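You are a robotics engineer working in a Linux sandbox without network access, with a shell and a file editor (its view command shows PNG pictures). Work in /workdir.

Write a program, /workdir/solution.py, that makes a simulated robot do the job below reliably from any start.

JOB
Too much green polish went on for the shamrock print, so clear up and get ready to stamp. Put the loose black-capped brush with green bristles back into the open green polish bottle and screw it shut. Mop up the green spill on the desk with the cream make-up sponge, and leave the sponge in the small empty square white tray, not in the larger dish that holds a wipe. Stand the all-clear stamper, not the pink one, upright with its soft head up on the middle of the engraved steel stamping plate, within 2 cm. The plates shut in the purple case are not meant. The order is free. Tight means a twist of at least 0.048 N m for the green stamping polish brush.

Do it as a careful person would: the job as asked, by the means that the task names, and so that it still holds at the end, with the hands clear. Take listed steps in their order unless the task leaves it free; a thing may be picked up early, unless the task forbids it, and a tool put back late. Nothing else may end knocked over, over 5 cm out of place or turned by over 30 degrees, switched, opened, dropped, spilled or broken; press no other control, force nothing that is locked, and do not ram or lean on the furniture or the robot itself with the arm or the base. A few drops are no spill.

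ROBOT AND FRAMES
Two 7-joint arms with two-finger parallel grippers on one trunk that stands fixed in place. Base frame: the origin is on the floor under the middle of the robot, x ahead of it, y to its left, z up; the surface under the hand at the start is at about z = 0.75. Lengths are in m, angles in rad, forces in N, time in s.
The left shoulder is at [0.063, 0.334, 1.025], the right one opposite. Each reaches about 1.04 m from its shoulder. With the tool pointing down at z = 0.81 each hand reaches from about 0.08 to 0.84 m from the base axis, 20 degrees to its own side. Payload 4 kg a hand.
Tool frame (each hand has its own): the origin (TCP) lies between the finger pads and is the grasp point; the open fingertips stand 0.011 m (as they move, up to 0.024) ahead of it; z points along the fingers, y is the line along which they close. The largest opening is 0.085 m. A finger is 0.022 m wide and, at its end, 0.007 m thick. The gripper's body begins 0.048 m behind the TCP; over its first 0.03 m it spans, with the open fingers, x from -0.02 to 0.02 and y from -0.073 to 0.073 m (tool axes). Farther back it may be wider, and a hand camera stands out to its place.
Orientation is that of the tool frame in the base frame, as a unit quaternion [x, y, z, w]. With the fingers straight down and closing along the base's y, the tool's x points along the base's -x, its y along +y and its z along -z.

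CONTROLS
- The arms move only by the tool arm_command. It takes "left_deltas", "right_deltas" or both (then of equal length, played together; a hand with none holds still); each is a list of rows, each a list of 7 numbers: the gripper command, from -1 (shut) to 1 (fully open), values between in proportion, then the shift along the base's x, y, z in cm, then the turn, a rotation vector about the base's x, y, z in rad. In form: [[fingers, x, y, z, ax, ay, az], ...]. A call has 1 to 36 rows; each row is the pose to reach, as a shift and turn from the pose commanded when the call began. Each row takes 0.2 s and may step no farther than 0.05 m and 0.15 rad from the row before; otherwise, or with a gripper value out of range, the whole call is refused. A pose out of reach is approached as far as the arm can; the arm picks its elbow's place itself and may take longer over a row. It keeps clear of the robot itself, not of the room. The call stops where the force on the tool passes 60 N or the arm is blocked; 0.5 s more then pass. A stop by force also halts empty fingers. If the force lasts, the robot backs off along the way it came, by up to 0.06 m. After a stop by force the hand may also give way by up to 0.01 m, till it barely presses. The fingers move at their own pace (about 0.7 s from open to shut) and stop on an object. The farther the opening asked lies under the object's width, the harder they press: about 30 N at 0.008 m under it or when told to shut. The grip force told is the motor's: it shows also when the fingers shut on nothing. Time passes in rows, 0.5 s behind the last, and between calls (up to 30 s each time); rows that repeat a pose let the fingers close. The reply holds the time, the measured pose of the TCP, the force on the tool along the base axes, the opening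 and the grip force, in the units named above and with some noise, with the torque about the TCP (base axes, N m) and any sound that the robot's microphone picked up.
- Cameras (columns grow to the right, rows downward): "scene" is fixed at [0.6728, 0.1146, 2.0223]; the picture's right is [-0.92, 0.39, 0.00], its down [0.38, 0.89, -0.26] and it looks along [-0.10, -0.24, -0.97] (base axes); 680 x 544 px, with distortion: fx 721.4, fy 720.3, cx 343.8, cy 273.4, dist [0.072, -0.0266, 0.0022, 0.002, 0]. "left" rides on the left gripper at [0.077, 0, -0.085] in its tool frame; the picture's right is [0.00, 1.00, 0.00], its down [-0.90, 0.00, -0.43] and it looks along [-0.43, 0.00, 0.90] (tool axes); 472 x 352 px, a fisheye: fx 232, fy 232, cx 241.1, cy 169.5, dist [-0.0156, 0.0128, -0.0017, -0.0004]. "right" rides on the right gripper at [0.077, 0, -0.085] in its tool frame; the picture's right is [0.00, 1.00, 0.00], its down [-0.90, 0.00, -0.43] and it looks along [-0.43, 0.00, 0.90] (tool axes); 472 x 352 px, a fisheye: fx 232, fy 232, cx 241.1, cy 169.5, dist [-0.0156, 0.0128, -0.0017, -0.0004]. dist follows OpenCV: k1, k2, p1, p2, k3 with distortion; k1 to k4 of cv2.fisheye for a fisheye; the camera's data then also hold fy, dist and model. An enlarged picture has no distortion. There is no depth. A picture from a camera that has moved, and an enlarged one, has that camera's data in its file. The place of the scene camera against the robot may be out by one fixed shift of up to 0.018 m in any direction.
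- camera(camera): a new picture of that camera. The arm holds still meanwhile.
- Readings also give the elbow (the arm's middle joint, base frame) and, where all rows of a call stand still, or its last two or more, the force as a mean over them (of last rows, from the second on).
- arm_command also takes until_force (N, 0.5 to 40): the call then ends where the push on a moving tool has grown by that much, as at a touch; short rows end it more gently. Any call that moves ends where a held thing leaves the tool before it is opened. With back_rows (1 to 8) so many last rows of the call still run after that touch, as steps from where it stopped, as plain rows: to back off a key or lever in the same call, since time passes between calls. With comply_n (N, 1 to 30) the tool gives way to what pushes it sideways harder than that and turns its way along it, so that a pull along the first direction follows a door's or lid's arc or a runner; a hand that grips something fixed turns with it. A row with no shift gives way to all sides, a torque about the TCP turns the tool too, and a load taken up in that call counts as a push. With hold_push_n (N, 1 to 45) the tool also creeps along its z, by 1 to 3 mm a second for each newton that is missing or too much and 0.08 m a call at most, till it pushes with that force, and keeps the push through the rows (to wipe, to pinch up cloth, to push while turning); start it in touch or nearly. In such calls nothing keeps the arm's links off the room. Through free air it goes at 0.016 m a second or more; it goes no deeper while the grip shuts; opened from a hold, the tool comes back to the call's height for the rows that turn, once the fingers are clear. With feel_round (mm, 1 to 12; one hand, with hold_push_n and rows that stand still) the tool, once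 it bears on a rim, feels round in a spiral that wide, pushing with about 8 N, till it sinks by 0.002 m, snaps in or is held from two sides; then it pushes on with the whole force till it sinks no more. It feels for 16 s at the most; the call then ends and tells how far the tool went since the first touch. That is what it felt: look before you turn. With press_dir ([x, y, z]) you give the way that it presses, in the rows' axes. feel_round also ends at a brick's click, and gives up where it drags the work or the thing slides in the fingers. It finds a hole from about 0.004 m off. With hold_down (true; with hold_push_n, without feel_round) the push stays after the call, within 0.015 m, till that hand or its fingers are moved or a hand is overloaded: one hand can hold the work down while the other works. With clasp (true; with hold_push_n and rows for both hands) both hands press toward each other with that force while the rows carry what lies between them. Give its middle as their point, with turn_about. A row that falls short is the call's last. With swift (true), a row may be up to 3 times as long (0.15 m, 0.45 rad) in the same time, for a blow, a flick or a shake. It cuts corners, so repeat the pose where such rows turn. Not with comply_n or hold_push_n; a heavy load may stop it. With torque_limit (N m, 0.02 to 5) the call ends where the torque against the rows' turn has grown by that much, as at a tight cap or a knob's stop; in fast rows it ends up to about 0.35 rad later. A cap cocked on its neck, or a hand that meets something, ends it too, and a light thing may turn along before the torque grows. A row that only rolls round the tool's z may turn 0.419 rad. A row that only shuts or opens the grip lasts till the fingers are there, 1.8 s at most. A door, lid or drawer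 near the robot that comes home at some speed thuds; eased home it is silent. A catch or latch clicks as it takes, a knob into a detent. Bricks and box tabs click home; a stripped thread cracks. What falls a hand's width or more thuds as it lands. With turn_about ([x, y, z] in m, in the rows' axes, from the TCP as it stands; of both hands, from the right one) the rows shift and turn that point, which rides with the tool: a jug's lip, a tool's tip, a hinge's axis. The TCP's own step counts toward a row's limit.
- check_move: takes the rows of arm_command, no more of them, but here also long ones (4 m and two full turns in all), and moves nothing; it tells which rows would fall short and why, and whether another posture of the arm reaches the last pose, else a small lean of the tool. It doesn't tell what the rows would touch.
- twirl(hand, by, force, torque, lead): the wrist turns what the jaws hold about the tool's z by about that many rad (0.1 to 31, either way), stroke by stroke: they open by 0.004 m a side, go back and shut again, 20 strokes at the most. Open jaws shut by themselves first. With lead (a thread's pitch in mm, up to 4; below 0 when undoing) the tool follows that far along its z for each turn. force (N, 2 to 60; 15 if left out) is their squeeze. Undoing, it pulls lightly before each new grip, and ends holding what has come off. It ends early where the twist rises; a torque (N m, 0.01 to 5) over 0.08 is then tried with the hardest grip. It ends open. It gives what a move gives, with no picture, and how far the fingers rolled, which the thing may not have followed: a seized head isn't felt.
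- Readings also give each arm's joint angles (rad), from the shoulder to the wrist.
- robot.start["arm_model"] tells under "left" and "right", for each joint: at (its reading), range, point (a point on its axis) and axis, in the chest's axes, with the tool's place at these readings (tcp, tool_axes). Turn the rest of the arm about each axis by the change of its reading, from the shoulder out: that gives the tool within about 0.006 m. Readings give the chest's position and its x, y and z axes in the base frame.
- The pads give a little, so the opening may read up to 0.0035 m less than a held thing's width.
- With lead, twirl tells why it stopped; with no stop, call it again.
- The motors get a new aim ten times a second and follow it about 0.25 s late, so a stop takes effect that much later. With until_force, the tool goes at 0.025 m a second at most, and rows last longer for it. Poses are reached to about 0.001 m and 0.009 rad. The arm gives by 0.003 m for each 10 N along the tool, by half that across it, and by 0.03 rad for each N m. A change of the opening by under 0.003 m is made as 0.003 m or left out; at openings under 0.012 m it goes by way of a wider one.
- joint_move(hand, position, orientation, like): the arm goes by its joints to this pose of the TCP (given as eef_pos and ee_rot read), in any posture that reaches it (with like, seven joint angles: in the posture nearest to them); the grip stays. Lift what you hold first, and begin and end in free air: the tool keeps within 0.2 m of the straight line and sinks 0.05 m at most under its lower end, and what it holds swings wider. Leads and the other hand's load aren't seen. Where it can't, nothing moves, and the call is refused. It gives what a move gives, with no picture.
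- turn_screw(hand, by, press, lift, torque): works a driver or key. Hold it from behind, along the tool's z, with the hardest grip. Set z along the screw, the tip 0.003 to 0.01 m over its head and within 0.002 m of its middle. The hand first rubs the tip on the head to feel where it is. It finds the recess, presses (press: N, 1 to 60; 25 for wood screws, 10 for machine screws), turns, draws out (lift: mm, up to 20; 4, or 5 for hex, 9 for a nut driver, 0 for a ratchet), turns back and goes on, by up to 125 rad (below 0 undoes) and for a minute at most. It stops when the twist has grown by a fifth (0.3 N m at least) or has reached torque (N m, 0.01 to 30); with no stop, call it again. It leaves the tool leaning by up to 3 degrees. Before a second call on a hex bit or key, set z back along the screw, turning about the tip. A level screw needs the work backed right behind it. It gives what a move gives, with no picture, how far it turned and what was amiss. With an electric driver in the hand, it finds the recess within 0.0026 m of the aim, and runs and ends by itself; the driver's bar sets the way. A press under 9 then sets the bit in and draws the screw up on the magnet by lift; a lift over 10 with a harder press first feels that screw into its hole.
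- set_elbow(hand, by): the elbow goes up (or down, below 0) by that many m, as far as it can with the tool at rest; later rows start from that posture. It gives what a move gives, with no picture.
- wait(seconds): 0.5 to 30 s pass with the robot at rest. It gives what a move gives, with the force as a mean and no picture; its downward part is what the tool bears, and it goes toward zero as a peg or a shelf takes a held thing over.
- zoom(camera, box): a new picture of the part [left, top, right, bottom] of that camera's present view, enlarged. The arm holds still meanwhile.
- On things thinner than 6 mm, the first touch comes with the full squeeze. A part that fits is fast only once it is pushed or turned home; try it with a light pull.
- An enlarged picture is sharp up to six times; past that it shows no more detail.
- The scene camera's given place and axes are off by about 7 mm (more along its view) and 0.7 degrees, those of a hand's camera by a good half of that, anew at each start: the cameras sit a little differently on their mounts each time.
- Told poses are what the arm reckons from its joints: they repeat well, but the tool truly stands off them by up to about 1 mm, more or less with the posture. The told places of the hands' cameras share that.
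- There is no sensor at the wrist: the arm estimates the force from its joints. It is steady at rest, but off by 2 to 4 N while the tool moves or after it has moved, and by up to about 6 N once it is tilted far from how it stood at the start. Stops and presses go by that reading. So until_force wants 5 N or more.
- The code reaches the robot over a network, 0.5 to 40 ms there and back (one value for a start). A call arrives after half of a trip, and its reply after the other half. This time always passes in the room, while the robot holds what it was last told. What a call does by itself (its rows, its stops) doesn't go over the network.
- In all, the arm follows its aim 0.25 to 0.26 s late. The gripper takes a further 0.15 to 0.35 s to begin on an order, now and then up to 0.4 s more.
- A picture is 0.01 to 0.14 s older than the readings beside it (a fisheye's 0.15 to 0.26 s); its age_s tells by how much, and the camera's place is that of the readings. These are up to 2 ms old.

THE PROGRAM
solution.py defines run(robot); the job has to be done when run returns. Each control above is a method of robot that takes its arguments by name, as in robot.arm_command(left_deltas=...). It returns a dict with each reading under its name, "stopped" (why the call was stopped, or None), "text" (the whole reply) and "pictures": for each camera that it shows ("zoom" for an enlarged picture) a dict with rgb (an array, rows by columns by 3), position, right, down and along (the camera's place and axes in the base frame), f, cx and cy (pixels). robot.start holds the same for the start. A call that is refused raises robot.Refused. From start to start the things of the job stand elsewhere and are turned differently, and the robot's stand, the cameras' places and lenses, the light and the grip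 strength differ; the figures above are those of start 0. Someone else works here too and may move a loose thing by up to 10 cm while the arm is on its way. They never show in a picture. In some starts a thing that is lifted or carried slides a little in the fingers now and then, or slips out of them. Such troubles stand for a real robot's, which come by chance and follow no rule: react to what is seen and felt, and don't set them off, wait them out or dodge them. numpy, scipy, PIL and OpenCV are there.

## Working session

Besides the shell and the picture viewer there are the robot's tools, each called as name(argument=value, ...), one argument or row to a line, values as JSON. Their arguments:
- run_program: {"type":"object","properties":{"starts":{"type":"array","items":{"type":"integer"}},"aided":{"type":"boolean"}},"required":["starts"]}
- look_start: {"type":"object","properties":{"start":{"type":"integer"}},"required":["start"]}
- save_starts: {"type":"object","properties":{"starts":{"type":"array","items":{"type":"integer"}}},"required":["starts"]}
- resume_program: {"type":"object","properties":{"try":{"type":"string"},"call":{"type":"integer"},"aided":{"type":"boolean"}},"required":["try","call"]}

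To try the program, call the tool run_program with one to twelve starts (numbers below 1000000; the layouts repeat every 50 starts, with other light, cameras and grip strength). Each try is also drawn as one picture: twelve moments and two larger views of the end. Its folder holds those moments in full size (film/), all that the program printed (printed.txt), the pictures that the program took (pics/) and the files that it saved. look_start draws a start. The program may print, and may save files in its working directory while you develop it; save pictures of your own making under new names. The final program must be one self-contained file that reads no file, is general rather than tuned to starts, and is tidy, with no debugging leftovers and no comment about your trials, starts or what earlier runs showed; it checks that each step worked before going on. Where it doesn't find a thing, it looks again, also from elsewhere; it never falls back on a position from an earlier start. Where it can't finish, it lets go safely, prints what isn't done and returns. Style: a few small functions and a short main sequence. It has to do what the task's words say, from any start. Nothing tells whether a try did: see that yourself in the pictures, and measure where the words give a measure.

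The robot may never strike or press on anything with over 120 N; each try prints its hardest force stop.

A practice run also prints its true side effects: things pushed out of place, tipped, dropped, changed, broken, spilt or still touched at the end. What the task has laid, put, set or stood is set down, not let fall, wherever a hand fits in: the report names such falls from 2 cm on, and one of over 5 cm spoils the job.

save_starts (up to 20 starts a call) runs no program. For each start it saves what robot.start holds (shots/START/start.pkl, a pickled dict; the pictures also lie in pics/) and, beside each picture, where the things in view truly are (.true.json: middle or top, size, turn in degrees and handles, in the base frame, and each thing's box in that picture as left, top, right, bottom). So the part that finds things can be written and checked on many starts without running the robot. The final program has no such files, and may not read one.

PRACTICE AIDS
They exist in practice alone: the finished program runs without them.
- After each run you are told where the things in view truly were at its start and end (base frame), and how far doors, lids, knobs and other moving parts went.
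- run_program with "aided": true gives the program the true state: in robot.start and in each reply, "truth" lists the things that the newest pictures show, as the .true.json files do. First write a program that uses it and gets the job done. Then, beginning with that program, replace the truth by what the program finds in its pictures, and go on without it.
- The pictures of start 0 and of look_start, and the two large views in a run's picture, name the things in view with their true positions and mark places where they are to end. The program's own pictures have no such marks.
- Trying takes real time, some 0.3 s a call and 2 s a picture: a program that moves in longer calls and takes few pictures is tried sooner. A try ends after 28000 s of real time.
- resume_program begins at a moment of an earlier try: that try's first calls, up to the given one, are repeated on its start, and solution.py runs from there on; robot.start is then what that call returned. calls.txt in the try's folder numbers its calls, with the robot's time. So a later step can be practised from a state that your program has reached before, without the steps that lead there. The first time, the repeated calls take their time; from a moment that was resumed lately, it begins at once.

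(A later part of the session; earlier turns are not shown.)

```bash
# ---------------------------------------------------------------- finding things

def blobs(views, colour, near, half, z, area):
    """Poses (x, y, way of the long side) of a colour's patches at height z, those nearest to `area` first."""
    step = 0.001
    points = grid(near, half, step, z)
    mask = cv2.morphologyEx((merged(views, colour, points) > 0.55).astype(np.uint8), cv2.MORPH_CLOSE, np.ones((3, 3)))
    found = []
    for outline in cv2.findContours(mask, cv2.RETR_EXTERNAL, cv2.CHAIN_APPROX_NONE)[0]:
        m = cv2.moments(cv2.convexHull(outline))
        misfit = abs(np.log((m["m00"] + 1) * step ** 2 / area))
        if misfit < 1.3:
            middle = points[0, 0, :2] + step * np.array([m["m01"], m["m10"]]) / m["m00"]
            found.append((misfit, np.r_[middle, np.arctan2(2 * m["mu11"], m["mu02"] - m["mu20"]) / 2]))
    return [pose for _, pose in sorted(found, key=lambda each: each[0])]


def rims(views, near, half, z, size, corner, angles, least):
    """Poses of pale rims at height z round a rounded rectangle that score `least` or more, the best first."""
    step = 0.0012 if views[0].fisheye else 0.0005
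    points = grid(near, half, step, z)
    edges = []
    for view in views:
        dx, dy = np.gradient(view.sample(blur(brightness(view), 0.5 if view.fisheye else 1.0), points), step * 1000)
        dx, dy = np.array([dx, dy]) / np.sqrt(dx ** 2 + dy ** 2 + 0.015 ** 2)
        edges.append([dx, dy, dx ** 2 - dy ** 2, 2 * dx * dy])
    edges = np.nansum(edges, axis=0) / np.maximum(np.isfinite(edges).sum(axis=0), min(3, len(views)))
    local = grid([0, 0], np.hypot(*size) / 2 + 0.005, step, 0)
    scores = []
    for angle in angles:
        off = outside(local, [0, 0, angle], size, corner)
        nx, ny = np.gradient(off, step)
        ridge, band = -off * np.exp(-(off / 0.0016) ** 2), np.exp(-(off / 0.003) ** 2)
        ridge, band = 0.2 * ridge / np.abs(ridge).sum(), 0.8 * band / band.sum()
        ideal = [ridge * nx, ridge * ny, band * (nx ** 2 - ny ** 2), band * 2 * nx * ny]
        scores.append(sum(cv2.filter2D(seen.astype(np.float32), -1, kernel, borderType=cv2.BORDER_CONSTANT)
                          for seen, kernel in zip(edges, ideal)))
    best, way = np.max(scores, axis=0), np.argmax(scores, axis=0)
    peaks = np.argwhere((best == cv2.dilate(best, np.ones((round(0.04 / step),) * 2))) & (best >= least))
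    return [np.r_[points[i, j, :2], angles[way[i, j]]] for i, j in sorted(peaks, key=lambda p: -best[tuple(p)])]


def fitted(views, shape, guess_lists, steps):
    """The shape's poses, from each list of guesses, that close views bear out. Far views leave the first guess."""
    if views[0].fisheye:
        return [guesses[0] for guesses in guess_lists]
    fits = [fit(views, shape, guesses, steps) for guesses in guess_lists[:3]]
    return [pose for pose, cover in fits if cover > 0.55]


def find_sponge(views, near, half):
    guesses = [[pose + [0, 0, a] for a in rad([0, 45, 90, 135])]
               for pose in blobs(views, cream, near, half, DESK + 0.016, 1.2e-3)]
    return fitted(views, lying_sponge, guesses, [0.003, 0.003, 0.15])


def find_brush(views, near, half):
    guesses = [[np.r_[stem[:2] - 0.015 * level(way)[:2], way] for way in stem[2] + rad(np.arange(0, 360, 10))]
               for stem in blobs(views, green, near, half, MAT + 0.009, 6e-5)]
    return fitted(views, lying_brush, guesses, [0.002, 0.002, 0.05])


def find_bottle(views, near, half):
    """Poses (x, y, height of the cap's top, or 0 without a cap)."""
    patches = blobs(views, green, near, half, MAT + 0.018, 3.5e-4)
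    feet = [grid(patch, 0.008, 0.004, MAT).reshape(-1, 3) for patch in patches]
    if views[0].fisheye:
        return [at_height(patch, 0) for patch in patches]
    capped = fitted(views, capped_bottle, [[at_height(f, CAP_LOOSE) for f in each] for each in feet], [0.002] * 3)
    return capped or [at_height(foot, 0) for foot in fitted(views, open_bottle, feet, [0.002] * 3)]


def find_stamper(views, near, half):
    """The clear stamper shows its collar as a ring and has no colour below that."""
    found = rims(views, near, half, MAT + 0.04, (0.0295, 0.0295), 0.01475, [0.0], 0.25 if views[0].fisheye else 0.38)
    return [pose for pose in found if merged(views, coloured, grid(pose, 0.012, 0.001, MAT + 0.01)).mean() < 0.15]


def find_tray(views, near, half):
    """A rim of the tray's size with no dish round it."""
    least, angles = 0.25 if views[0].fisheye else 0.42, rad(np.arange(0, 90, 4))
    return rims(views, near, half, DESK + 0.011, (0.058, 0.058), 0.006, angles, least)


def find_plate(views, near, half):
    least, angles = 0.3 if views[0].fisheye else 0.4, rad(np.arange(0, 180, 3))
    return rims(views, near, half, PLATE, PLATE_SIZE, 0.004, angles, least)


FINDERS = {"sponge": find_sponge, "brush": find_brush, "bottle": find_bottle,
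           "stamper": find_stamper, "tray": find_tray, "plate": find_plate}


E
cat > src/d_hand.py <<'E'
# ---------------------------------------------------------------- hands

class Hand:
    OPEN = 0.085
    WRIST, REACH = 0.3095, (0.245, 0.72)     # the wrist behind the TCP, and its span from the shoulder

    def __init__(self, robot, side, readings, mount):
        self.robot, self.side, self.readings, self.mount = robot, side, readings, mount
        self.outward = 1 if side == "left" else -1
        self.shoulder = np.array([0.063, 0.334 * self.outward, 1.025])
        self.gap = self.OPEN
        self.lens = robot.start["pictures"][side]
        self.lens_place = (self.lens["position"] - self.pos) @ self.rot
        self.lens_axes = {name: self.lens[name] @ self.rot for name in ("right", "down", "along")}

    def read(self, name):
        return self.readings[f"{self.side}_{name}"]

    @property
    def pos(self):
        return np.array(self.read("eef_pos"))

    @property
    def rot(self):
        return Rotation.from_quat(self.read("ee_rot")).as_matrix()

    def call(self, name, **arguments):
        """Use a control; gives why it was stopped, if it was."""
        try:
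            reply = getattr(self.robot, name)(**arguments)
        except self.robot.Refused as refusal:
            raise Trouble(f"the robot refused: {refusal}")
        self.readings.update(reply)
        return reply["stopped"]

    def play(self, steps, **options):
        """Play (shift, turn) rows from the present pose, with the present gap."""
        fingers = float(np.clip(2 * self.gap / self.OPEN - 1, -1, 1))
        rows = [[fingers, *map(float, 100 * np.asarray(shift)), *map(float, spin)] for shift, spin in steps]
        return self.call("arm_command", **{f"{self.side}_deltas": rows}, **options)

    def reaches(self, pos, rot):
        return self.REACH[0] < np.linalg.norm(pos - self.WRIST * rot[:, 2] - self.shoulder) < self.REACH[1]

    def between(self, start, end, step):
        """Poses from start to end, turning the way round that keeps the last joint within its range."""
        (heading0, swing0), (heading1, swing1) = heading_and_swing(start[1]), heading_and_swing(end[1])
        spin = wrap(heading1 + 0.5 * self.outward) - wrap(heading0 + 0.5 * self.outward)
        count = max(np.linalg.norm(end[0] - start[0]) / step, (abs(spin) + np.linalg.norm(swing1 - swing0)) / 0.13)
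        return [(start[0] + t * (end[0] - start[0]), turn(swing0 + t * (swing1 - swing0)) @ tool(heading0 + t * spin))
                for t in np.linspace(0, 1, int(count) + 2)[1:]]

    def go(self, pos, rot, step, **options):
        poses = self.between((self.pos, self.rot), (pos, rot), step) + [(pos, rot)]
        for at in range(0, len(poses), 22):
            stopped = self.play([(p - self.pos, Rotation.from_matrix(r @ self.rot.T).as_rotvec())
                                 for p, r in poses[at:at + 22]], **options)
            if stopped:
                return stopped

    def move(self, pos, rot=None, step=0.04):
        """Go to a pose through free air."""
        rot = self.rot if rot is None else rot
        for _ in range(3):
            stopped = self.go(pos, rot, step)
            if stopped:
                raise Trouble(stopped)
            if np.linalg.norm(self.pos - pos) < 0.003 and Rotation.from_matrix(self.rot @ rot.T).magnitude() < 0.03:
                return
        raise Trouble(f"the {self.side} hand can't reach {np.round(pos, 2)}")

    def rise(self, z, step=0.02):
        if self.pos[2] < z - 0.003:
            self.move(at_height(self.pos, z), step=step)

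    def lower(self, pos, force=7):
        """Go gently down to pos; gives how far above it something stopped the hand."""
        rot = self.rot
        for _ in range(2):
            if not self.go(pos, rot, 0.005, until_force=force) or self.pos[2] < pos[2] + 0.001:
                break
        return self.pos[2] - pos[2]

    def grip(self, gap):
        self.gap = gap
        self.play([(np.zeros(3), np.zeros(3))] * 2)
        return self.read("opening")

    def park(self):
        self.move(np.array([0.34, 0.44 * self.outward, 1.05]), tool(-0.3 * self.outward))

    def unfold(self):
        """Take up the posture that the other moves start from."""
        rot = Rotation.from_matrix(tool(-0.3 * self.outward)).as_quat().tolist()
        self.call("joint_move", hand=self.side, position=[0.42, 0.27 * self.outward, 1.02], orientation=rot,
                  like=[0, 0.4, -0.3, 1.5, 0.1, 1.3, 0])
        self.park()

    def picture(self):
        return View(self.robot.camera(camera=self.side)["pictures"][self.side], self.mount)

    def zoom(self, point, half):
        """An enlarged picture of what lies within `half` of a point."""
        place = self.pos + self.rot @ self.lens_place
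        axes = {name: self.rot @ axis for name, axis in self.lens_axes.items()}
        middle = View({**self.lens, **axes, "position": place}, self.mount).project(point)
        size = min(self.lens["f"] * half / np.linalg.norm(point - place), 170)
        u, v = np.clip(middle, size, np.array(self.lens["rgb"].shape[1::-1]) - size)
        box = [int(u - size), int(v - size), int(u + size), int(v + size)]
        return View(self.robot.zoom(camera=self.side, box=box)["pictures"]["zoom"], self.mount)


def hand_balls(pos, rot, gap):
    """Middles and radii of balls that cover the hand."""
    balls = [(0, 0, -0.08, 0.04), (0, 0, -0.14, 0.04), (0, 0, -0.22, 0.05), (-0.04, 0, -0.095, 0.028),
             (0.078, 0, -0.1, 0.03), (0.06, 0, -0.15, 0.045)]
    for side in (1, -1):
        balls += [(0, side * (gap / 2 + 0.003), 0.014, 0.013), (0, side * (gap / 2 + 0.006), -0.005, 0.014),
                  (0, side * (gap / 2 + 0.013), -0.025, 0.018), (0, side * 0.048, -0.06, 0.025)]
    balls = np.array(balls)
    return pos + balls[:, :3] @ rot.T, balls[:, 3]


E
cat > src/e_desk.py <<'E'
# ---------------------------------------------------------------- the desk: what is where, and moving among it

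HOVER = 0.85        # at this height the hand passes over everything on the mat
LEANS = rad(np.arange(0, 50, 5))


class Desk:
    def __init__(self, robot):
        readings = dict(robot.start)
        self.mounts = np.zeros((2, 6))
        self.left = Hand(robot, "left", readings, self.mounts[0])
        self.right = Hand(robot, "right", readings, self.mounts[1])
        self.views = []             # the latest survey
        self.known = {}             # name: pose (x, y, angle or height)
        self.held = None            # name of what the right hand holds
        self.taken_at = None        # the pose in which it took that
        self.bottle_home = None     # where the bottle belongs while it stands nearer for screwing
        self.tight = False

    def survey(self):
        """Photograph the work area with both hands, from several sides and heights."""
        self.views = []
        self.right.grip(Hand.OPEN)
        self.right.rise(HOVER)
        self.right.park()
        for hand, y in ((self.left, 0.0), (self.right, -0.25)):
            side = 90 * hand.outward
            for x, aside, z, heading, lean in [(0.34, 0, 0.95, 0, 0), (0.46, 0, 0.95, 0, 0), (0.58, 0, 0.95, 0, 0),
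                                               (0.68, 0, 0.95, 0, 10), (0.8, 0, 0.95, 0, 28),
                                               (0.66, -0.03, 0.88, -side, 0), (0.62, -0.06, 0.92, side, 0)]:
                hand.move(np.array([x, y + aside * hand.outward, z]), tool(rad(heading), rad(lean)))
                self.views.append(hand.picture())
            hand.rise(1.0)
            hand.park()

    def look(self, point, half, back, height=HOVER):
        """A close view of a point from the right hand, held `back` short of it."""
        hand = self.right
        poses = ((at_height(point, height) - (back + (height - point[2]) * np.tan(lean)) * level(way), tool(way, lean))
                 for lean in LEANS for way in bearing(point - hand.shoulder) + rad([0, 70, -70, 130]))
        pose = first((pose for pose in poses if hand.reaches(*pose)), "no place to look from")
        if self.held:
            self.carry(*pose)
        else:
            hand.rise(height)
            hand.move(*pose)
        return hand.zoom(point, half)

    def check(self, name, guess):
        """Look closely for a thing about this place, from two sides; gives its pose or None."""
        half = 0.085 if name == "plate" else 0.055
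        for _ in range(2):
            point = at_height(guess, 0.77)
            views = [self.look(point, half, back) for back in (0.07, 0.0)]
            found = FINDERS[name](views, guess, half + 0.02)
            if not found:
                return None
            moved, guess = apart(found[0], guess), found[0]
            if moved < 0.025:
                break
        self.known[name] = guess
        return guess

    def locate(self, name):
        """A thing's present pose: where it was last seen, else where a survey suggests."""
        if self.right.gap < 0.06:
            self.right.rise(HOVER)
            self.right.grip(Hand.OPEN)
        if name in self.known:
            if self.check(name, self.known.pop(name)) is not None:
                return self.known[name]
            self.survey()
        for guess in FINDERS[name](self.views, *WORK_AREA)[:4]:
            if self.check(name, guess) is not None:
                return self.known[name]
        raise Trouble(f"the {name} can't be found")

    def on_mat(self, points, margin):
        """Which of these points lie on the bare mat, `margin` from its edge, the plate and coloured things."""
        step = 0.002
        area = grid(*WORK_AREA, step, MAT)
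        light = merged(self.views, lightness, area)
        mat = cv2.morphologyEx(((light > 0.1) & (light < 0.75)).astype(np.uint8), cv2.MORPH_CLOSE, np.ones((11, 11)))
        _, labels, stats, _ = cv2.connectedComponentsWithStats(mat)
        mat = (labels == 1 + stats[1:, cv2.CC_STAT_AREA].argmax()) & (merged(self.views, coloured, area) < 0.5)
        mat &= outside(area, self.known["plate"], PLATE_SIZE) > 0.002
        depth = cv2.distanceTransform(mat.astype(np.uint8), cv2.DIST_L2, 5) * step
        cells = np.clip(np.round((points - area[0, 0]) / step).astype(int)[..., :2], 0, len(area) - 1)
        return depth[cells[..., 0], cells[..., 1]] > margin

    def free_spots(self, near, name):
        """Places on the mat with room for a thing, the nearest first."""
        radius = BULK[name][0]
        spots = grid(near, 0.3, 0.015, MAT).reshape(-1, 3)
        spots = spots[self.on_mat(spots, radius + 0.012)]
        spots = [spot for spot in spots if self.room(spot[None], radius, name) > 0.035]
        return sorted(spots, key=lambda spot: apart(spot, near))

    def room(self, middles, radii, but):
        """The least room between these balls and the known things but one."""
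        gaps = [np.hypot(np.maximum(apart(middles, self.known[name]) - radius, 0),
                         np.maximum(middles[:, 2] - top, 0)) - radii
                for name, (radius, top) in BULK.items() if name in self.known and name != but]
        return np.min(gaps) if gaps else 1.0

    def fits(self, pos, rot, gap, name):
        """Whether the right hand can take up this pose at a thing without touching others."""
        return self.right.reaches(pos, rot) and self.room(*hand_balls(pos, rot, gap), name) > 0.006

    def take(self, name, pos, rot, wide, narrow, width):
        """Come down on a thing with the gap `wide` and close to `narrow`; the fingers have to read about `width`."""
        hand = self.right
        hand.rise(HOVER)
        hand.gap = wide
        hand.move(at_height(pos, HOVER), rot)
        hand.move(pos + 0.03 * UP, rot, step=0.015)
        if hand.lower(pos) > 0.003:
            raise Trouble(f"the fingers met something above the {name}")
        self.held, self.taken_at = name, (pos, rot)
        if abs(hand.grip(narrow) - width) > 0.005:
            raise Trouble(f"the fingers missed the {name}")

    def carry(self, pos, rot):
        """Take the held thing to a pose, round whatever stands in its way."""
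        hand, start = self.right, (self.right.pos, self.right.rot)

        def room(pose):
            below = pose[0] - UP * (self.taken_at[0][2] - MAT)
            return min(self.room(*hand_balls(*pose, hand.read("opening")), self.held),
                       self.room(below[None] - 0.004 * UP + BULK[self.held][0] * UP, BULK[self.held][0], self.held),
                       1.0 if hand.reaches(*pose) else -0.001)

        def worth(route):
            legs = list(zip([start, *route], route))
            tightest = min(room(pose) for leg in legs for pose in hand.between(*leg, 0.015))
            return 30 * min(tightest, 0.015) - sum(apart(a[0], b[0]) for a, b in legs)

        path = hand.between(start, (pos, rot), 0.01)
        middle, halfway = path[len(path) // 2]
        routes = [[(pos, rot)]]
        if min(map(room, path)) < 0.015:
            routes += [[(via, halfway), (pos, rot)] for via in grid(middle, 0.12, 0.03, middle[2]).reshape(-1, 3)]
        for pose in max(routes, key=worth):
            hand.move(*pose, step=0.015)

    def set_down(self, z, gap):
        """Lower the held thing till the TCP is at z, let go and draw back."""
        hand = self.right
        if hand.lower(at_height(hand.pos, z)) > 0.006:
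            raise Trouble(f"something is under the {self.held}")
        self.release(gap)

    def release(self, gap):
        self.known[self.held][:2] = self.right.pos[:2]
        self.right.grip(gap)
        self.held = None
        self.right.rise(HOVER)

    def let_go(self):
        """Put down what may still be held, and clear the desk of both hands."""
        hand = self.right
        if self.held and hand.read("opening") > 0.005:
            pos, rot = self.taken_at
            if rot[:, 2] @ hand.rot[:, 2] < 0.98 and self.held == "brush":
                hand.rise(HOVER + 0.02)
                hand.move(at_height(pos, HOVER), rot, step=0.015)
            hand.lower(at_height(hand.pos, pos[2]))
        if self.held:
            self.release(hand.read("opening") + 0.016)
        hand.rise(HOVER + 0.03)
        self.left.park()


E
cat > src/f_jobs.py <<'E'
# ---------------------------------------------------------------- the spill

SPONGE_GRIP = DESK + 0.032      # height of the TCP when the held sponge just rests on the desk


def spill_marks(desk, spill, backs):
    """Points of the desk about the spill that are still green."""
    points = grid(spill, 0.05, 0.0005, DESK)
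    views = [desk.look(spill, 0.055, back, SPONGE_GRIP + 0.04) for back in backs]
    marks = np.any([view.sample(green_film(view), points) > 0.5 for view in views], axis=0)
    return points[cv2.morphologyEx(marks.astype(np.uint8), cv2.MORPH_OPEN, np.ones((2, 2))) > 0]


def dab(desk, marks, rot):
    """Press the sponge on the marks, on as many at a time as it covers."""
    way, marks = bearing(rot[:, 0]), marks[::1 + len(marks) // 600]
    for _ in range(3):
        covers = [outside(marks, [*mark[:2], way], SPONGE_SIZE[:2] - 0.006) < 0 for mark in marks]
        under = max(covers, key=np.sum)
        spot = marks[under].mean(axis=0)
        desk.carry(at_height(spot, SPONGE_GRIP + 0.012), rot)
        desk.right.lower(at_height(spot, SPONGE_GRIP - 0.004), force=9)
        desk.right.call("wait", seconds=1.5)
        desk.right.rise(SPONGE_GRIP + 0.012)
        marks = marks[~under]
        if not len(marks):
            break


def take_sponge(desk):
    """Grip the sponge lightly across its width; gives the hand's lean."""
    sponge = desk.locate("sponge")
    pos = at_height(sponge, SPONGE_GRIP)
    ways = sorted(sponge[2] + rad([0, 180]), key=lambda way: abs(wrap(way - 0.5)))
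    way, lean = first(((way, lean * sign) for lean in LEANS[:7] for way in ways for sign in (1, -1)
                       if desk.fits(pos, tool(way, lean * sign), 0.05, "sponge")), "no way to grip the sponge")
    desk.take("sponge", pos, tool(way, lean), 0.05, 0.02, 0.021)
    desk.right.rise(SPONGE_GRIP + 0.02)
    return lean


def sponge_in_tray(desk):
    tray = desk.locate("tray")
    sponge = desk.check("sponge", tray)
    return sponge is not None and outside(lying_sponge(sponge)[0][1], tray, (0.06, 0.06)).max() < 0


def mop_spill(desk):
    tray = desk.locate("tray")
    if "spill" not in desk.known:
        desk.known["spill"] = first(blobs(desk.views, green, *WORK_AREA, DESK, 1.3e-3), "the spill can't be found")
    spill = at_height(desk.known["spill"], DESK)
    lean = take_sponge(desk)
    for _ in range(8):
        marks = spill_marks(desk, spill, [0.075])
        if not len(marks):
            marks = spill_marks(desk, spill, [0.055])
        if not len(marks):
            break
        dab(desk, marks, tool(bearing(spill - desk.right.shoulder), lean))
    view = desk.look(at_height(tray, DESK), 0.06, 0.07, SPONGE_GRIP + 0.04)
    tray = desk.known["tray"] = first(find_tray([view], tray, 0.06), "the tray is gone from its place")
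    pos = at_height(tray, SPONGE_GRIP + 0.02)
    ways = sorted(tray[2] + rad([0, 90, 180, 270]), key=lambda way: abs(wrap(way - 0.5)))
    desk.carry(pos, first((tool(way, lean) for way in ways if desk.right.reaches(pos, tool(way, lean))),
                          "the tray is out of reach"))
    desk.set_down(SPONGE_GRIP + 0.001, 0.036)
    if not sponge_in_tray(desk):
        raise Trouble("the sponge doesn't lie in the tray")
    if len(marks):
        raise Trouble("some polish is still on the desk")


# ---------------------------------------------------------------- the brush and the bottle

SLANT = rad(55)     # gripped at this lean, the brush hangs straight when the hand leans 35 degrees the other way


def floor_at(desk, point):
    on_plate = outside(at_height(point, 0), desk.known["plate"], PLATE_SIZE) < 0.012
    return PLATE if on_plate else MAT


def slanted_grip(desk, brush):
    """The hand's pose for taking the lying brush by its cap from behind."""
    pos = at_height(brush, floor_at(desk, brush) + 0.0245) - (BRUSH_LENGTH / 2 + 0.002) * level(brush[2])
    return pos, tool(brush[2], SLANT)


def turn_brush(desk, brush):
    """Lay the brush on the mat with its bristles pointing away from the robot."""
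    def grip(pose, flip, lean):
        cap = at_height(pose, 0) - (BRUSH_LENGTH - CAP_LENGTH) / 2 * level(pose[2])
        height = floor_at(desk, pose) + 0.0255 + 0.011 * abs(np.sin(lean))
        return cap + height * UP - np.tan(lean) * 0.018 * level(pose[2] + flip), tool(pose[2] + flip, lean)

    grips = [(flip, lean * sign) for lean in LEANS[:8] for flip in (0, np.pi) for sign in (1, -1)
             if desk.fits(*grip(brush, flip, lean * sign), 0.036, "brush")][:4]
    goals = (np.r_[spot[:2], way] for spot in desk.free_spots(brush, "brush") for way in rad([-30, 0, 30, -55, 60]))
    goal, how = first(((goal, how) for goal in goals for how in grips
                       if desk.fits(*grip(goal, *how), 0.036, "brush") and abs(wrap(goal[2] + how[0] - 0.5)) < 2.6
                       and all(desk.fits(*slanted_grip(desk, goal + [0, 0, off]), 0.045, "brush")
                               for off in (-0.2, 0.2))), "no place to turn the brush")
    desk.take("brush", *grip(brush, *how), 0.036, 0, 0.0158)
    pos, rot = grip(goal, *how)
    desk.right.rise(pos[2] + 0.012)
    desk.carry(pos + 0.012 * UP, rot)
    desk.set_down(pos[2], 0.032)
    desk.known["brush"] = goal


def take_brush(desk):
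    """Grip the brush at a slant; gives its tip and axis in the tool's frame."""
    for _ in range(3):
        brush = desk.locate("brush")
        pos, rot = slanted_grip(desk, brush)
        if desk.fits(pos, rot, 0.036, "brush"):
            desk.take("brush", pos, rot, 0.036, 0, 0.0158)
            tip = at_height(brush, floor_at(desk, brush) + CAP_RADIUS) + BRUSH_LENGTH / 2 * level(brush[2])
            return (tip - pos) @ rot, level(brush[2]) @ rot
        turn_brush(desk, brush)
    raise Trouble("the brush won't lie so that it can be taken")


def insertion_poses(desk, mouth, tip):
    """The right hand's axes for hanging the brush in the bottle, and the left hand's pose for a view across that."""
    def in_sight(way):
        return desk.room(mouth - 0.02 * UP + np.outer([0.04, 0.06, 0.08], level(way) + 0.4 * UP), 0.012, "bottle") > 0

    for way, side in product(rad([-140, 175, -120, 155, -100, -70]), rad([110, 90, 130, 70, 150])):
        rot = tool(way, SLANT - np.pi / 2)
        watch = at_height(mouth + 0.25 * level(side), 0.885), tool(side + np.pi, rad(60))
        wrist = watch[0] - Hand.WRIST * watch[1][:, 2]
        if (abs(np.sin(way - side)) > 0.7 and in_sight(way) and in_sight(side) and wrist[0] > 0.28
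                and desk.left.reaches(*watch)
                and all(desk.fits(mouth + up * UP - rot @ tip, rot, 0.036, "bottle") for up in (-0.026, 0.03))):
            return rot, watch
    raise Trouble("no way to bring the brush to the bottle")


def see_brush_and_bottle(desk, mouth, tip, axis):
    """Both cameras' measure of the bottle's mouth, and of the held brush's tip and axis in the tool's frame."""
    hand = desk.right
    views = [each.zoom(mouth + 0.003 * UP, 0.045) for each in (hand, desk.left)]
    foot, cover = fit(views, open_bottle, list(grid(mouth, 0.012, 0.006, MAT).reshape(-1, 3)), [0.002] * 3)
    if cover < 0.55:
        raise Trouble("the bottle is gone from its place")
    guesses = []
    for swing, along, across in product(rad(np.arange(-24, 25, 6)), (-0.004, 0, 0.004), (-0.003, 0, 0.003)):
        rot = hand.rot @ turn([0, swing, 0])
        point = hand.pos + rot @ (tip + along * axis + across * np.cross(axis, [0, 1, 0]))
        guesses.append(np.r_[point, swing_to(-UP, rot @ axis)[:2]])
    brush, cover = fit(views, lambda pose: [(None, open_bottle(foot)[0][1]), *hanging_brush(pose)], guesses,
                       [0.001, 0.001, 0.002, 0.05, 0.05])
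    if cover < 0.55:
        raise Trouble("the brush can't be seen in the fingers")
    return foot + MOUTH * UP, (brush[:3] - hand.pos) @ hand.rot, turn([*brush[3:], 0]) @ -UP @ hand.rot


def insert_brush(desk):
    hand = desk.right
    tip, axis = take_brush(desk)
    desk.known.pop("brush")
    mouth = at_height(desk.known["bottle"], MAT + MOUTH)
    rot, watch = insertion_poses(desk, mouth, tip)
    hand.rise(HOVER + 0.015)
    hand.move(mouth + 0.028 * UP - rot @ tip, rot, step=0.015)
    desk.left.move(watch[0] + 0.1 * UP, watch[1])
    desk.left.move(*watch)
    for _ in range(8):
        mouth, tip, axis = see_brush_and_bottle(desk, mouth, tip, axis)
        desk.known["bottle"] = at_height(mouth, 0)
        off, tilt = hand.pos + hand.rot @ tip - mouth, swing_to(hand.rot @ axis, -UP)
        if apart(off, [0, 0]) < 0.0012 and off[2] < 0.016 and np.linalg.norm(tilt) < rad(4):
            depth = off[2] + MOUTH + BRUSH_LENGTH - CAP_LOOSE
            if hand.lower(hand.pos - at_height(off, depth)) < 0.004:
                break
            hand.rise(mouth[2] + 0.012 - (hand.rot @ tip)[2], step=0.005)
        else:
            rot = turn(tilt if np.linalg.norm(tilt) > rad(2.5) else 0 * tilt) @ hand.rot
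            hand.move(mouth + 0.012 * UP - rot @ tip, rot, step=0.008)
    else:
        raise Trouble("the brush won't go into the bottle")
    hand.grip(0.036)
    desk.held = None
    hand.rise(HOVER + 0.03)
    desk.left.rise(1.0)
    desk.left.park()


def shift_upright(desk, name, goal, z, width):
    """Move a round thing upright to `goal`, with the TCP at z above its foot."""
    start = desk.known[name]
    ends = [at_height(point, floor_at(desk, point) + z) for point in (start, goal)]
    outward = bearing(max(ends, key=lambda end: apart(end, desk.right.shoulder)) - desk.right.shoulder)
    way, lean = first(((way, lean) for lean in LEANS for way in outward + rad([0, 25, -25, 50, -50, 90, -90])
                       if all(desk.fits(end, tool(way, lean), width + 0.02, name) for end in ends)),
                      f"no way to grip the {name}")
    rot, back = tool(way, lean), 0.01 * np.tan(lean) * level(way)
    desk.take(name, ends[0] - back, rot, width + 0.02, 0, width)
    desk.right.rise(PLATE + z + 0.006, step=0.005)
    desk.carry(at_height(goal, PLATE + z + 0.006) - back, rot)
    desk.set_down(ends[1][2] - 0.0005, width + 0.016)


def can_twist_at(desk, point, margin):
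    pos = at_height(point, HOVER)
    return (desk.right.reaches(pos + margin * level(bearing(pos - desk.right.shoulder)), tool(0))
            and all(desk.fits(at_height(point, MAT + 0.061), tool(way), 0.03, "bottle") for way in range(6)))


def twist_cap(desk, bottle):
    """One stroke clockwise, pressing down so that the mat holds the bottle until the cap is tight."""
    hand = desk.right
    way = bearing(at_height(bottle, 0) - hand.shoulder) + rad(130)
    desk.take("bottle", at_height(bottle, MAT + 0.061), tool(way), 0.032, 0, 0.0158)
    stopped = hand.play([(np.zeros(3), -0.14 * np.clip(row - 2, 0, 32) * UP) for row in range(36)], hold_push_n=23)
    desk.release(0.032)
    if stopped:
        raise Trouble(stopped)


def screw_shut(desk, bottle):
    """Turn until the cap has sunk all the way and a further stroke takes it no lower."""
    for stroke in range(8):
        before = bottle[2]
        twist_cap(desk, bottle)
        bottle = desk.locate("bottle")
        if stroke >= 2 and 0 < bottle[2] < (CAP_LOOSE + CAP_SHUT) / 2 and before - bottle[2] < 0.0008:
            return
    raise Trouble("the cap won't screw down")


def close_bottle(desk):
    bottle = desk.locate("bottle")
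    if not bottle[2]:
        insert_brush(desk)
        bottle = desk.locate("bottle")
        if not bottle[2]:
            raise Trouble("the brush isn't in the bottle")
    if not desk.tight:
        if not can_twist_at(desk, bottle, 0.0):
            if desk.bottle_home is None:
                desk.bottle_home = bottle.copy()
            spots = (spot for spot in desk.free_spots(bottle, "bottle") if can_twist_at(desk, spot, 0.02))
            shift_upright(desk, "bottle", first(spots, "no place to screw the bottle shut"), 0.03, 0.026)
            bottle = desk.locate("bottle")
        screw_shut(desk, bottle)
        desk.tight = True
    if desk.bottle_home is not None:
        shift_upright(desk, "bottle", desk.bottle_home, 0.03, 0.026)
        if apart(desk.locate("bottle"), desk.bottle_home) > 0.015:
            raise Trouble("the bottle isn't back in its place")
        desk.bottle_home = None


# ---------------------------------------------------------------- the stamper

def stand_stamper(desk):
    for _ in range(3):
        plate = desk.locate("plate")
        if apart(desk.locate("stamper"), plate) < 0.008:
            return
        if desk.room(at_height(plate, PLATE)[None], BULK["stamper"][0], "stamper") < 0:
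            raise Trouble("something else lies on the middle of the plate")
        shift_upright(desk, "stamper", plate, 0.032, 0.032)
    raise Trouble("the stamper won't stay on the middle of the plate")


# ---------------------------------------------------------------- the job

def get_bearings(desk):
    desk.left.unfold()
    desk.right.unfold()
    desk.survey()
    calibrate(desk.views, desk.mounts)
    for name in ("plate", "stamper", "bottle", "brush"):
        desk.locate(name)


def attempt(desk, step, tries=5):
    """Run a step; after trouble, let go safely, look afresh and try again. Gives what went wrong last, or None."""
    trouble = None
    for _ in range(tries):
        try:
            if trouble:
                desk.let_go()
            step(desk)
            return None
        except Trouble as error:
            trouble = str(error)
            print(f"{step.__name__}: {trouble}")
    return trouble


def run(robot):
    desk = Desk(robot)
    for step, result in [(get_bearings, "the things aren't all found"),
                         (mop_spill, "the spill isn't mopped up with the sponge left in the tray"),
                         (close_bottle, "the polish isn't screwed shut in its place"),
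                         (stand_stamper, "the stamper doesn't stand on the plate")]:
        trouble = attempt(desk, step)
        if trouble:
            print(f"Not done: {result} ({trouble}).")
    attempt(desk, Desk.let_go)
E
cat > dev/debug.py <<'E'


# ================= development only
import pickle, time, traceback
np.set_printoptions(precision=4, suppress=True, linewidth=200)
LOG = []; TRUTH = {}; N = [0]
NAMES = {'stamping polish bottle': 'bottle', 'green stamping polish brush': 'brush', 'nail stamper': 'stamper',
         'bead tray': 'tray', 'make-up sponge': 'sponge', 'spring stamping plate': 'plate'}
def note(reply):
    for t in reply.get('truth') or []:
        n = NAMES.get(t['name']); c = t.get('centre')
        if n == 'bottle' and abs(t['foot_top_z'][0] - 0.762) < 0.0015 and c[0] > 0.88 or n == 'bottle' and t['foot_top_z'][0] > 0.775: continue
        if n == 'stamper' and t['size'][2] != 0.05: continue
        if n == 'stamper' and abs(t['foot_top_z'][0] - 0.75) < 0.0005 and 'plate' in TRUTH and c[0] > 0.86 and c[1] < -0.25: continue
        if n:
            if n in TRUTH and np.linalg.norm(np.subtract(TRUTH[n]['centre'], c)) > 0.012 and n != DESKS[0].held: print(f'   [{N[0]}] TRUTH {n} moved', TRUTH[n]['centre'], '->', c, 'tilt', t.get('tilt'))
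            TRUTH[n] = t
class Spy:
    def __init__(s, r): s.r = r; s.start = r.start; s.Refused = r.Refused
    def __getattr__(s, name):
        def f(**kw):
            reply = getattr(s.r, name)(**kw); N[0] += 1; note(reply)
            if reply.get('stopped') and 'until_force' not in kw or 'heard' in reply['text']:
                print(f'   [{N[0]}] {name}', reply.get('stopped'), [l for l in reply['text'].split('\n') if 'heard' in l], reply.get('right_eef_pos'))
            return reply
        return f
DESKS = []
def _wrap():
    g = globals()
    def finder(name, f):
        def h(views, near, half):
            t = time.process_time(); out = f(views, near, half)
            if not views[0].fisheye: LOG.append(('find', name, [(v.picture, v.mount.copy()) for v in views], near, half, out, dict(TRUTH)))
            else: LOG.append(('survey', name, [(v.picture, v.mount.copy()) for v in views], near, half, out, dict(TRUTH)))
            T = TRUTH.get(name)
            e = [np.round((o[:2] - T['centre'][:2]) * 1000, 1).tolist() if T else o[:2].round(3).tolist() for o in out[:3]]
            extra = (round(out[0][2] * 1000, 1), TRUTH.get('brush', {}).get('foot_top_z'), (TRUTH['brush']['yaw'] - T['yaw']) % 360) if out and name == 'bottle' and T and 'brush' in TRUTH else ''
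            print(f'[{N[0]}]', 'survey' if views[0].fisheye else 'close', name, e, extra, f'{time.process_time() - t:.1f}s')
            return out
        return h
    for k in list(FINDERS): FINDERS[k] = finder(k, FINDERS[k])
    see = see_brush_and_bottle; fit0 = fit; last = []
    def fit1(views, *a):
        r = fit0(views, *a); last.append((views, r)); del last[:-2]; return r
    def see1(desk, *a):
        try: m, tip, axis = see(desk, *a)
        finally: LOG.append(('insert', [(v.picture, v.mount.copy()) for v in last[-1][0]], [l[1] for l in last], desk.right.pos, desk.right.rot, dict(TRUTH)))
        h = desk.right
        print(f'[{N[0]}] see off', np.round((h.pos + h.rot @ tip - m) * 1000, 1), 'axis', h.rot @ axis, 'mouth', m, 'cover', [round(float(l[1][1]), 2) for l in last], TRUTH.get('bottle', {}).get('centre'), TRUTH.get('brush', {}).get('centre'), TRUTH.get('brush', {}).get('tilt'))
        return m, tip, axis
    g['fit'] = fit1; g['see_brush_and_bottle'] = see1
    marks = spill_marks
    def marks1(*a):
        m = marks(*a); print(f'[{N[0]}] marks mm2', len(m) / 4); return m
    g['spill_marks'] = marks1
    take, lower, init, cal = Desk.take, Hand.lower, Desk.__init__, calibrate
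    def take1(s, name, pos, rot, *a):
        try: take(s, name, pos, rot, *a)
        finally:
            h, sw = heading_and_swing(rot)
            print(f'[{N[0]}] take', name, pos, f'heading {np.degrees(h):.0f} lean {np.degrees(np.linalg.norm(sw)):.0f}', s.right.read('opening'), s.right.read('grip_force'), np.round(s.right.read('joint angles'), 1))
    def lower1(s, pos, *a, **k):
        r = lower(s, pos, *a, **k)
        if r > 0.001 or DESKS[0].held == 'brush': print(f'[{N[0]}] lower short by {r * 1000:.1f}', np.round((s.pos - pos)[:2] * 1000, 1), s.read('wrist_force'), np.round(s.read('joint angles'), 1))
        return r
    def init1(s, r): init(s, r); DESKS.append(s)
    def cal1(v, m):
        t = time.process_time(); cal(v, m); print('mounts', np.round(m * 1000, 1).tolist(), f'{time.process_time() - t:.1f}s')
    Desk.take, Hand.lower, Desk.__init__, g['calibrate'] = take1, lower1, init1, cal1
_wrap()
_run = run
def run(robot):
    try: _run(Spy(robot))
    except Exception: traceback.print_exc(); print(traceback.format_exc())
    finally:
        print('calls', N[0], 'clock', DESKS[0].right.readings['clock'])
        pickle.dump(LOG, open('log.pkl', 'wb'))
E
cat > build.sh <<'E'
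#!/bin/sh
cd /workdir
cat src/?_*.py > solution.py
[ "$1" = dev ] && cat dev/debug.py >> solution.py
python -m py_compile solution.py && wc -l solution.py
E
chmod +x build.sh; ./build.sh dev; python -m pyflakes solution.py 2>&1 | head; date
```

```text
1076 solution.py
python3.13: No module named pyflakes
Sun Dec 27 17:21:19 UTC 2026
```

run_program(
  starts=[3],
  aided=true,
)

```text
start 3: the program ran to its end; ended at 511 s after 277 calls; force stops 0; side effects: none; picture: runs/019_start3/film.png
truly, at the start (base frame, m): stamping polish bottle middle [0.656, -0.233, 0.768], turned 18.0 degrees; make-up sponge middle [0.41, 0.14, 0.761]; bead tray middle [0.424, -0.131, 0.755], turned 17.0 degrees; nail stamper middle [0.529, -0.089, 0.777], turned -18.0 degrees; spring stamping plate middle [0.668, -0.117, 0.753], turned -128.0 degrees; remover pump lid middle [0.757, 0.19, 0.849], turned to 0.1 degrees (shut 0.0, open 150.0); lint-free wipe middle [0.645, 0.182, 0.755], its own corners [[0.609, 0.211, 0.755], [0.619, 0.152, 0.755], [0.68, 0.154, 0.755], [0.67, 0.213, 0.755]], 100% lying open; wipe dish middle [0.64, 0.185, 0.754], turned -86.0 degrees; scraper card middle [0.705, 0.048, 0.752], turned -12.0 degrees; remover pump bottle middle [0.761, 0.19, 0.8], turned -90.0 degrees; small hand towel middle [0.613, 0.338, 0.753], its own corners [[0.513, 0.441, 0.753], [0.507, 0.244, 0.753], [0.706, 0.238, 0.753], [0.712, 0.435, 0.753]], 100% lying open; flowered table mat middle [0.655, -0.1, 0.751], turned -90.0 degrees; green stamping polish brush middle [0.661, -0.125, 0.762], turned 116.0 degrees; lint roller middle [0.822, 0.23, 0.776], turned -90.0 degrees; remover bottle cap middle [0.93, 0.145, 0.858], turned -80.0 degrees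; white stamping polish brush middle [0.89, 0.04, 0.786], turned -102.0 degrees
truly, at the end (base frame, m): stamping polish bottle middle [0.686, -0.236, 0.768], turned 29.0 degrees; make-up sponge middle [0.424, -0.132, 0.765]; bead tray middle [0.424, -0.131, 0.755], turned 17.0 degrees; nail stamper middle [0.668, -0.117, 0.779], turned -18.0 degrees; spring stamping plate middle [0.668, -0.116, 0.753], turned -128.0 degrees; flowered table mat middle [0.656, -0.099, 0.751], turned -90.0 degrees; green stamping polish brush middle [0.686, -0.236, 0.78], turned 52.0 degrees; scraper card middle [0.705, 0.048, 0.752], turned -12.0 degrees; red stamping polish brush middle [0.89, -0.128, 0.786], turned -75.0 degrees; gold stamping polish brush middle [0.89, -0.072, 0.786], turned -84.0 degrees; stamping polish bottle middle [0.89, -0.128, 0.775], turned -75.0 degrees; stamping polish bottle middle [0.89, -0.072, 0.775], turned -84.0 degrees; black stamping polish brush middle [0.89, -0.016, 0.786], turned -93.0 degrees; stamping polish bottle middle [0.89, -0.016, 0.775], turned -93.0 degrees; gel top coat brush middle [0.937, -0.05, 0.824], turned -98.0 degrees; white stamping polish brush middle [0.89, 0.04, 0.786], turned -102.0 degrees
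truly, parts that move: remover pump lid turns from 0 (shut) to 150 (open) degrees: 0.1 at the start, 0.1 to 0.1 on the way, 0.1 at the end; plate case lid turns from 0 (shut) to 110 (open) degrees: -0 at the start, -0 to -0 on the way, -0 at the end; thirty second key slides from 0 (shut) to 2 (open) mm: -0 at the start, -0 to -0 on the way, -0 at the end; sixty second key slides from 0 (shut) to 2 (open) mm: -0 at the start, -0 to -0 on the way, -0 at the end; polish mixer switch slides from 0 (shut) to 9 (open) mm: 0 at the start, 0 to 0 on the way, 0 at the end; polish mixer cup slides from 0 (shut) to 3 (open) mm: -0 at the start, -0 to -0 on the way, -0 at the end
ilt 0
   [270] TRUTH bottle moved [0.89, -0.072, 0.775] -> [0.89, -0.016, 0.775] tilt 0
   [271] TRUTH bottle moved [0.89, -0.016, 0.775] -> [0.686, -0.236, 0.768] tilt 0
   [271] TRUTH bottle moved [0.686, -0.236, 0.768] -> [0.89, -0.128, 0.775] tilt 0
   [271] TRUTH bottle moved [0.89, -0.128, 0.775] -> [0.89, -0.072, 0.775] tilt 0
   [271] TRUTH bottle moved [0.89, -0.072, 0.775] -> [0.89, -0.016, 0.775] tilt 0
[271] close plate [[-0.8, -1.5]]  5.9s
   [272] TRUTH bottle moved [0.89, -0.016, 0.775] -> [0.686, -0.236, 0.768] tilt 0
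   [272] TRUTH bottle moved [0.686, -0.236, 0.768] -> [0.89, -0.128, 0.775] tilt 0
   [272] TRUTH bottle moved [0.89, -0.128, 0.775] -> [0.89, -0.072, 0.775] tilt 0
   [272] TRUTH bottle moved [0.89, -0.072, 0.775] -> [0.89, -0.016, 0.775] tilt 0
   [273] TRUTH bottle moved [0.89, -0.016, 0.775] -> [0.686, -0.236, 0.768] tilt 0
   [273] TRUTH bottle moved [0.686, -0.236, 0.768] -> [0.89, -0.128, 0.775] tilt 0
   [273] TRUTH bottle moved [0.89, -0.128, 0.775] -> [0.89, -0.072, 0.775] tilt 0
   [273] TRUTH bottle moved [0.89, -0.072, 0.775] -> [0.89, -0.016, 0.775] tilt 0
   [274] TRUTH bottle moved [0.89, -0.016, 0.775] -> [0.686, -0.236, 0.768] tilt 0
   [274] TRUTH bottle moved [0.686, -0.236, 0.768] -> [0.89, -0.128, 0.775] tilt 0
   [274] TRUTH bottle moved [0.89, -0.128, 0.775] -> [0.89, -0.072, 0.775] tilt 0
   [274] TRUTH bottle moved [0.89, -0.072, 0.775] -> [0.89, -0.016, 0.775] tilt 0
   [275] TRUTH bottle moved [0.89, -0.016, 0.775] -> [0.686, -0.236, 0.768] tilt 0
   [275] TRUTH bottle moved [0.686, -0.236, 0.768] -> [0.89, -0.128, 0.775] tilt 0
   [275] TRUTH bottle moved [0.89, -0.128, 0.775] -> [0.89, -0.072, 0.775] tilt 0
   [275] TRUTH bottle moved [0.89, -0.072, 0.775] -> [0.89, -0.016, 0.775] tilt 0
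[275] close stamper [[-1.0, -1.1]]  0.1s
   [276] TRUTH bottle moved [0.89, -0.016, 0.775] -> [0.686, -0.236, 0.768] tilt 0
   [276] TRUTH bottle moved [0.686, -0.236, 0.768] -> [0.89, -0.128, 0.775] tilt 0
   [276] TRUTH bottle moved [0.89, -0.128, 0.775] -> [0.89, -0.072, 0.775] tilt 0
   [276] TRUTH bottle moved [0.89, -0.072, 0.775] -> [0.89, -0.016, 0.775] tilt 0
   [277] TRUTH bottle moved [0.89, -0.016, 0.775] -> [0.686, -0.236, 0.768] tilt 0
   [277] TRUTH bottle moved [0.686, -0.236, 0.768] -> [0.89, -0.128, 0.775] tilt 0
   [277] TRUTH bottle moved [0.89, -0.128, 0.775] -> [0.89, -0.072, 0.775] tilt 0
   [277] TRUTH bottle moved [0.89, -0.072, 0.775] -> [0.89, -0.016, 0.775] tilt 0
calls 277 clock 510.9
```

```bash
cd /workdir; ls runs | tail -3; grep -v "TRUTH bottle moved" runs/019_start3/printed.txt | cut -c1-250
```

```text
018_start8
018_start9
019_start3
mounts [[3.9, -3.7, 2.3, -4.7, -0.5, -6.2], [0.7, -2.0, 7.2, -3.0, 4.5, -3.7]] 11.1s
[41] survey plate [[-0.8, -1.0], [224.8, -55.0], [-124.4, 158.6]]  15.6s
[45] close plate [[-0.8, -1.0]]  7.3s
[45] survey stamper [[0.2, -0.2], [294.2, 195.4], [189.8, -282.2]]  2.4s
[49] close stamper [[-0.3, -0.2]]  0.1s
[49] survey bottle [[-234.4, -160.8], [-470.5, 63.5], [-237.2, -62.9]] (np.float64(0.0), [0.754, 0.769], 200.0) 2.5s
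[53] close bottle [[-234.8, -105.8]] (np.float64(0.0), [0.754, 0.769], 191.0) 2.4s
[53] survey brush [[-19.4, -20.8]]  1.9s
[57] close brush [[0.3, 0.8]]  1.1s
[61] close brush [[0.0, 0.2]]  0.8s
[61] survey tray [[0.8, -0.2], [225.2, -11.0], [262.4, 37.0]]  3.3s
[65] close tray [[-0.7, -0.2]]  1.1s
[65] survey sponge [[1.3, -4.0], [-158.5, -15.2], [409.4, -561.2]]  1.8s
[69] close sponge [[-0.3, -0.2]]  0.4s
[73] take sponge [0.4097 0.1398 0.782 ] heading 110 lean 0 0.0213 2.3 [ 0.7  1.  -0.6  1.3  0.6  1.   0.6]
[76] marks mm2 1672.25
[78] lower short by 1.5 [0.9 0. ] [-1.9, 0.0, 1.5] [ 0.6  0.8 -0.3  1.7  0.3  0.7 -0.3]
[82] lower short by 1.3 [0.2 0.5] [-2.4, -1.8, 4.4] [ 0.5  0.8 -0.3  1.7  0.3  0.7 -0.2]
[86] lower short by 1.4 [ 0.2 -0.7] [-2.1, 0.2, 3.8] [ 0.6  0.8 -0.3  1.7  0.3  0.7 -0.3]
[90] marks mm2 114.75
[92] lower short by 1.3 [0.2 1. ] [-1.3, 0.5, 2.1] [ 0.5  0.8 -0.3  1.7  0.3  0.7 -0.2]
[96] lower short by 2.1 [ 0.7 -0.2] [-1.1, 1.8, 3.2] [ 0.7  0.8 -0.3  1.7  0.3  0.7 -0.3]
[100] lower short by 2.1 [0.1 0.7] [-2.2, -0.6, 1.4] [ 0.6  0.8 -0.3  1.7  0.3  0.7 -0.2]
[104] marks mm2 27.5
[106] lower short by 1.7 [-0.  -0.4] [-2.4, 0.8, 2.4] [ 0.5  0.8 -0.3  1.7  0.3  0.7 -0.2]
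[110] lower short by 1.8 [0.6 0.2] [-1.9, -0.1, 2.4] [ 0.7  0.8 -0.3  1.7  0.3  0.7 -0.3]
[114] marks mm2 0.0
[116] marks mm2 0.0
[120] lower short by 1.1 [0.2 0. ] [-1.4, 0.7, 1.1] [ 0.4  0.6 -0.2  2.   0.2  0.5 -0.4]
[127] close tray [[-1.2, -0.7]]  1.1s
[131] close sponge [[-1.6, -1.3]]  0.5s
[135] close bottle [[-234.2, -105.1]] (np.float64(0.0), [0.754, 0.769], 191.0) 1.7s
[139] close brush [[0.0, -0.2]]  0.9s
[143] take brush [ 0.6681 -0.1181  0.7795] heading -135 lean 0 0.0152 24.5 [ 0.5  1.1  0.4  1.  -0.4  1.1 -2.5]
[146] lower short by -0.2 [-0.3 -0.6] [-1.5, -0.4, 0.0] [ 0.3  1.1  0.   0.8 -0.   1.2 -0.8]
[153] close brush [[-0.9, -0.3]]  1.0s
[157] take brush [ 0.6967 -0.1571  0.7765] heading -30 lean 55 0.0156 24.9 [ 1.1  1.3  0.9  1.6  0.4  0.2 -1.8]
[164] see off [-0.1 -0.5 30.5] axis [ 0.0095 -0.0112 -0.9999] mouth [ 0.6549 -0.2327  0.7851] cover [0.8, 0.71] [0.656, -0.233, 0.768] [0.656, -0.233, 0.837] 0
[167] see off [-0.8 -0.7 11.3] axis [-0.001  -0.0163 -0.9999] mouth [ 0.6548 -0.2323  0.7854] cover [0.81, 0.72] [0.656, -0.233, 0.768] [0.656, -0.233, 0.818] 0
[169] lower short by 5.9 [1.2 0.2] [-4.3, 1.1, 0.0] [-0.4  0.8 -0.6  1.8 -0.3  0.1 -2. ]
[172] see off [ 0.7 -0.6 11. ] axis [-0.0059 -0.0122 -0.9999] mouth [ 0.6562 -0.2318  0.7863] cover [0.78, 0.73] [0.657, -0.232, 0.768] [0.658, -0.233, 0.819] 1
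[174] lower short by 1.5 [-0.1 -0.3] [-3.8, 0.1, 1.1] [-0.4  0.8 -0.6  1.8 -0.3  0.1 -2. ]
[184] close bottle [[-232.8, -105.1]] (np.float64(58.3), [0.76, 0.808], 296.0) 0.9s
[188] take bottle [ 0.6572 -0.2331  0.813 ] heading 140 lean 0 0.016 25.0 [-0.3  1.2 -1.1  1.2  1.   1.3  1.7]
[197] close bottle [[-229.2, -103.6]] (np.float64(58.2), [0.758, 0.806], 41.0) 0.6s
[201] take bottle [ 0.6608 -0.2316  0.813 ] heading 140 lean 0 0.016 25.2 [-0.2  1.1 -0.9  1.1  0.9  1.3  1.8]
[210] close bottle [[-224.9, -103.6]] (np.float64(54.7), [0.756, 0.804], 140.0) 1.1s
[214] take bottle [ 0.6651 -0.2316  0.813 ] heading 140 lean 0 0.0163 24.5 [-0.2  1.1 -0.8  1.1  0.8  1.2  1.8]
[223] close bottle [[-218.2, -104.9]] (np.float64(54.4), [0.756, 0.804], 259.0) 0.9s
[227] take bottle [ 0.6718 -0.2329  0.813 ] heading 139 lean 0 0.0152 24.6 [-0.1  1.1 -0.7  1.1  0.7  1.2  1.9]
[236] close bottle [[-211.6, -107.0]] (np.float64(54.6), [0.756, 0.804], 5.0) 0.9s
[240] take bottle [ 0.6784 -0.235   0.813 ] heading 139 lean 0 0.0163 24.6 [-0.1  1.1 -0.6  1.1  0.6  1.2  2. ]
[249] close bottle [[-205.0, -108.2]] (np.float64(54.0), [0.756, 0.804], 127.0) 1.1s
[253] close plate [[-0.3, -0.5]]  7.4s
[257] close stamper [[-0.8, -0.7]]  0.1s
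[261] take stamper [ 0.5292 -0.0897  0.784 ] heading 20 lean 0 0.0319 24.9 [ 0.4  0.8 -0.1  1.5  0.1  0.8 -0.2]
[271] close plate [[-0.8, -1.5]]  5.9s
[275] close stamper [[-1.0, -1.1]]  0.1s
calls 277 clock 510.9
```

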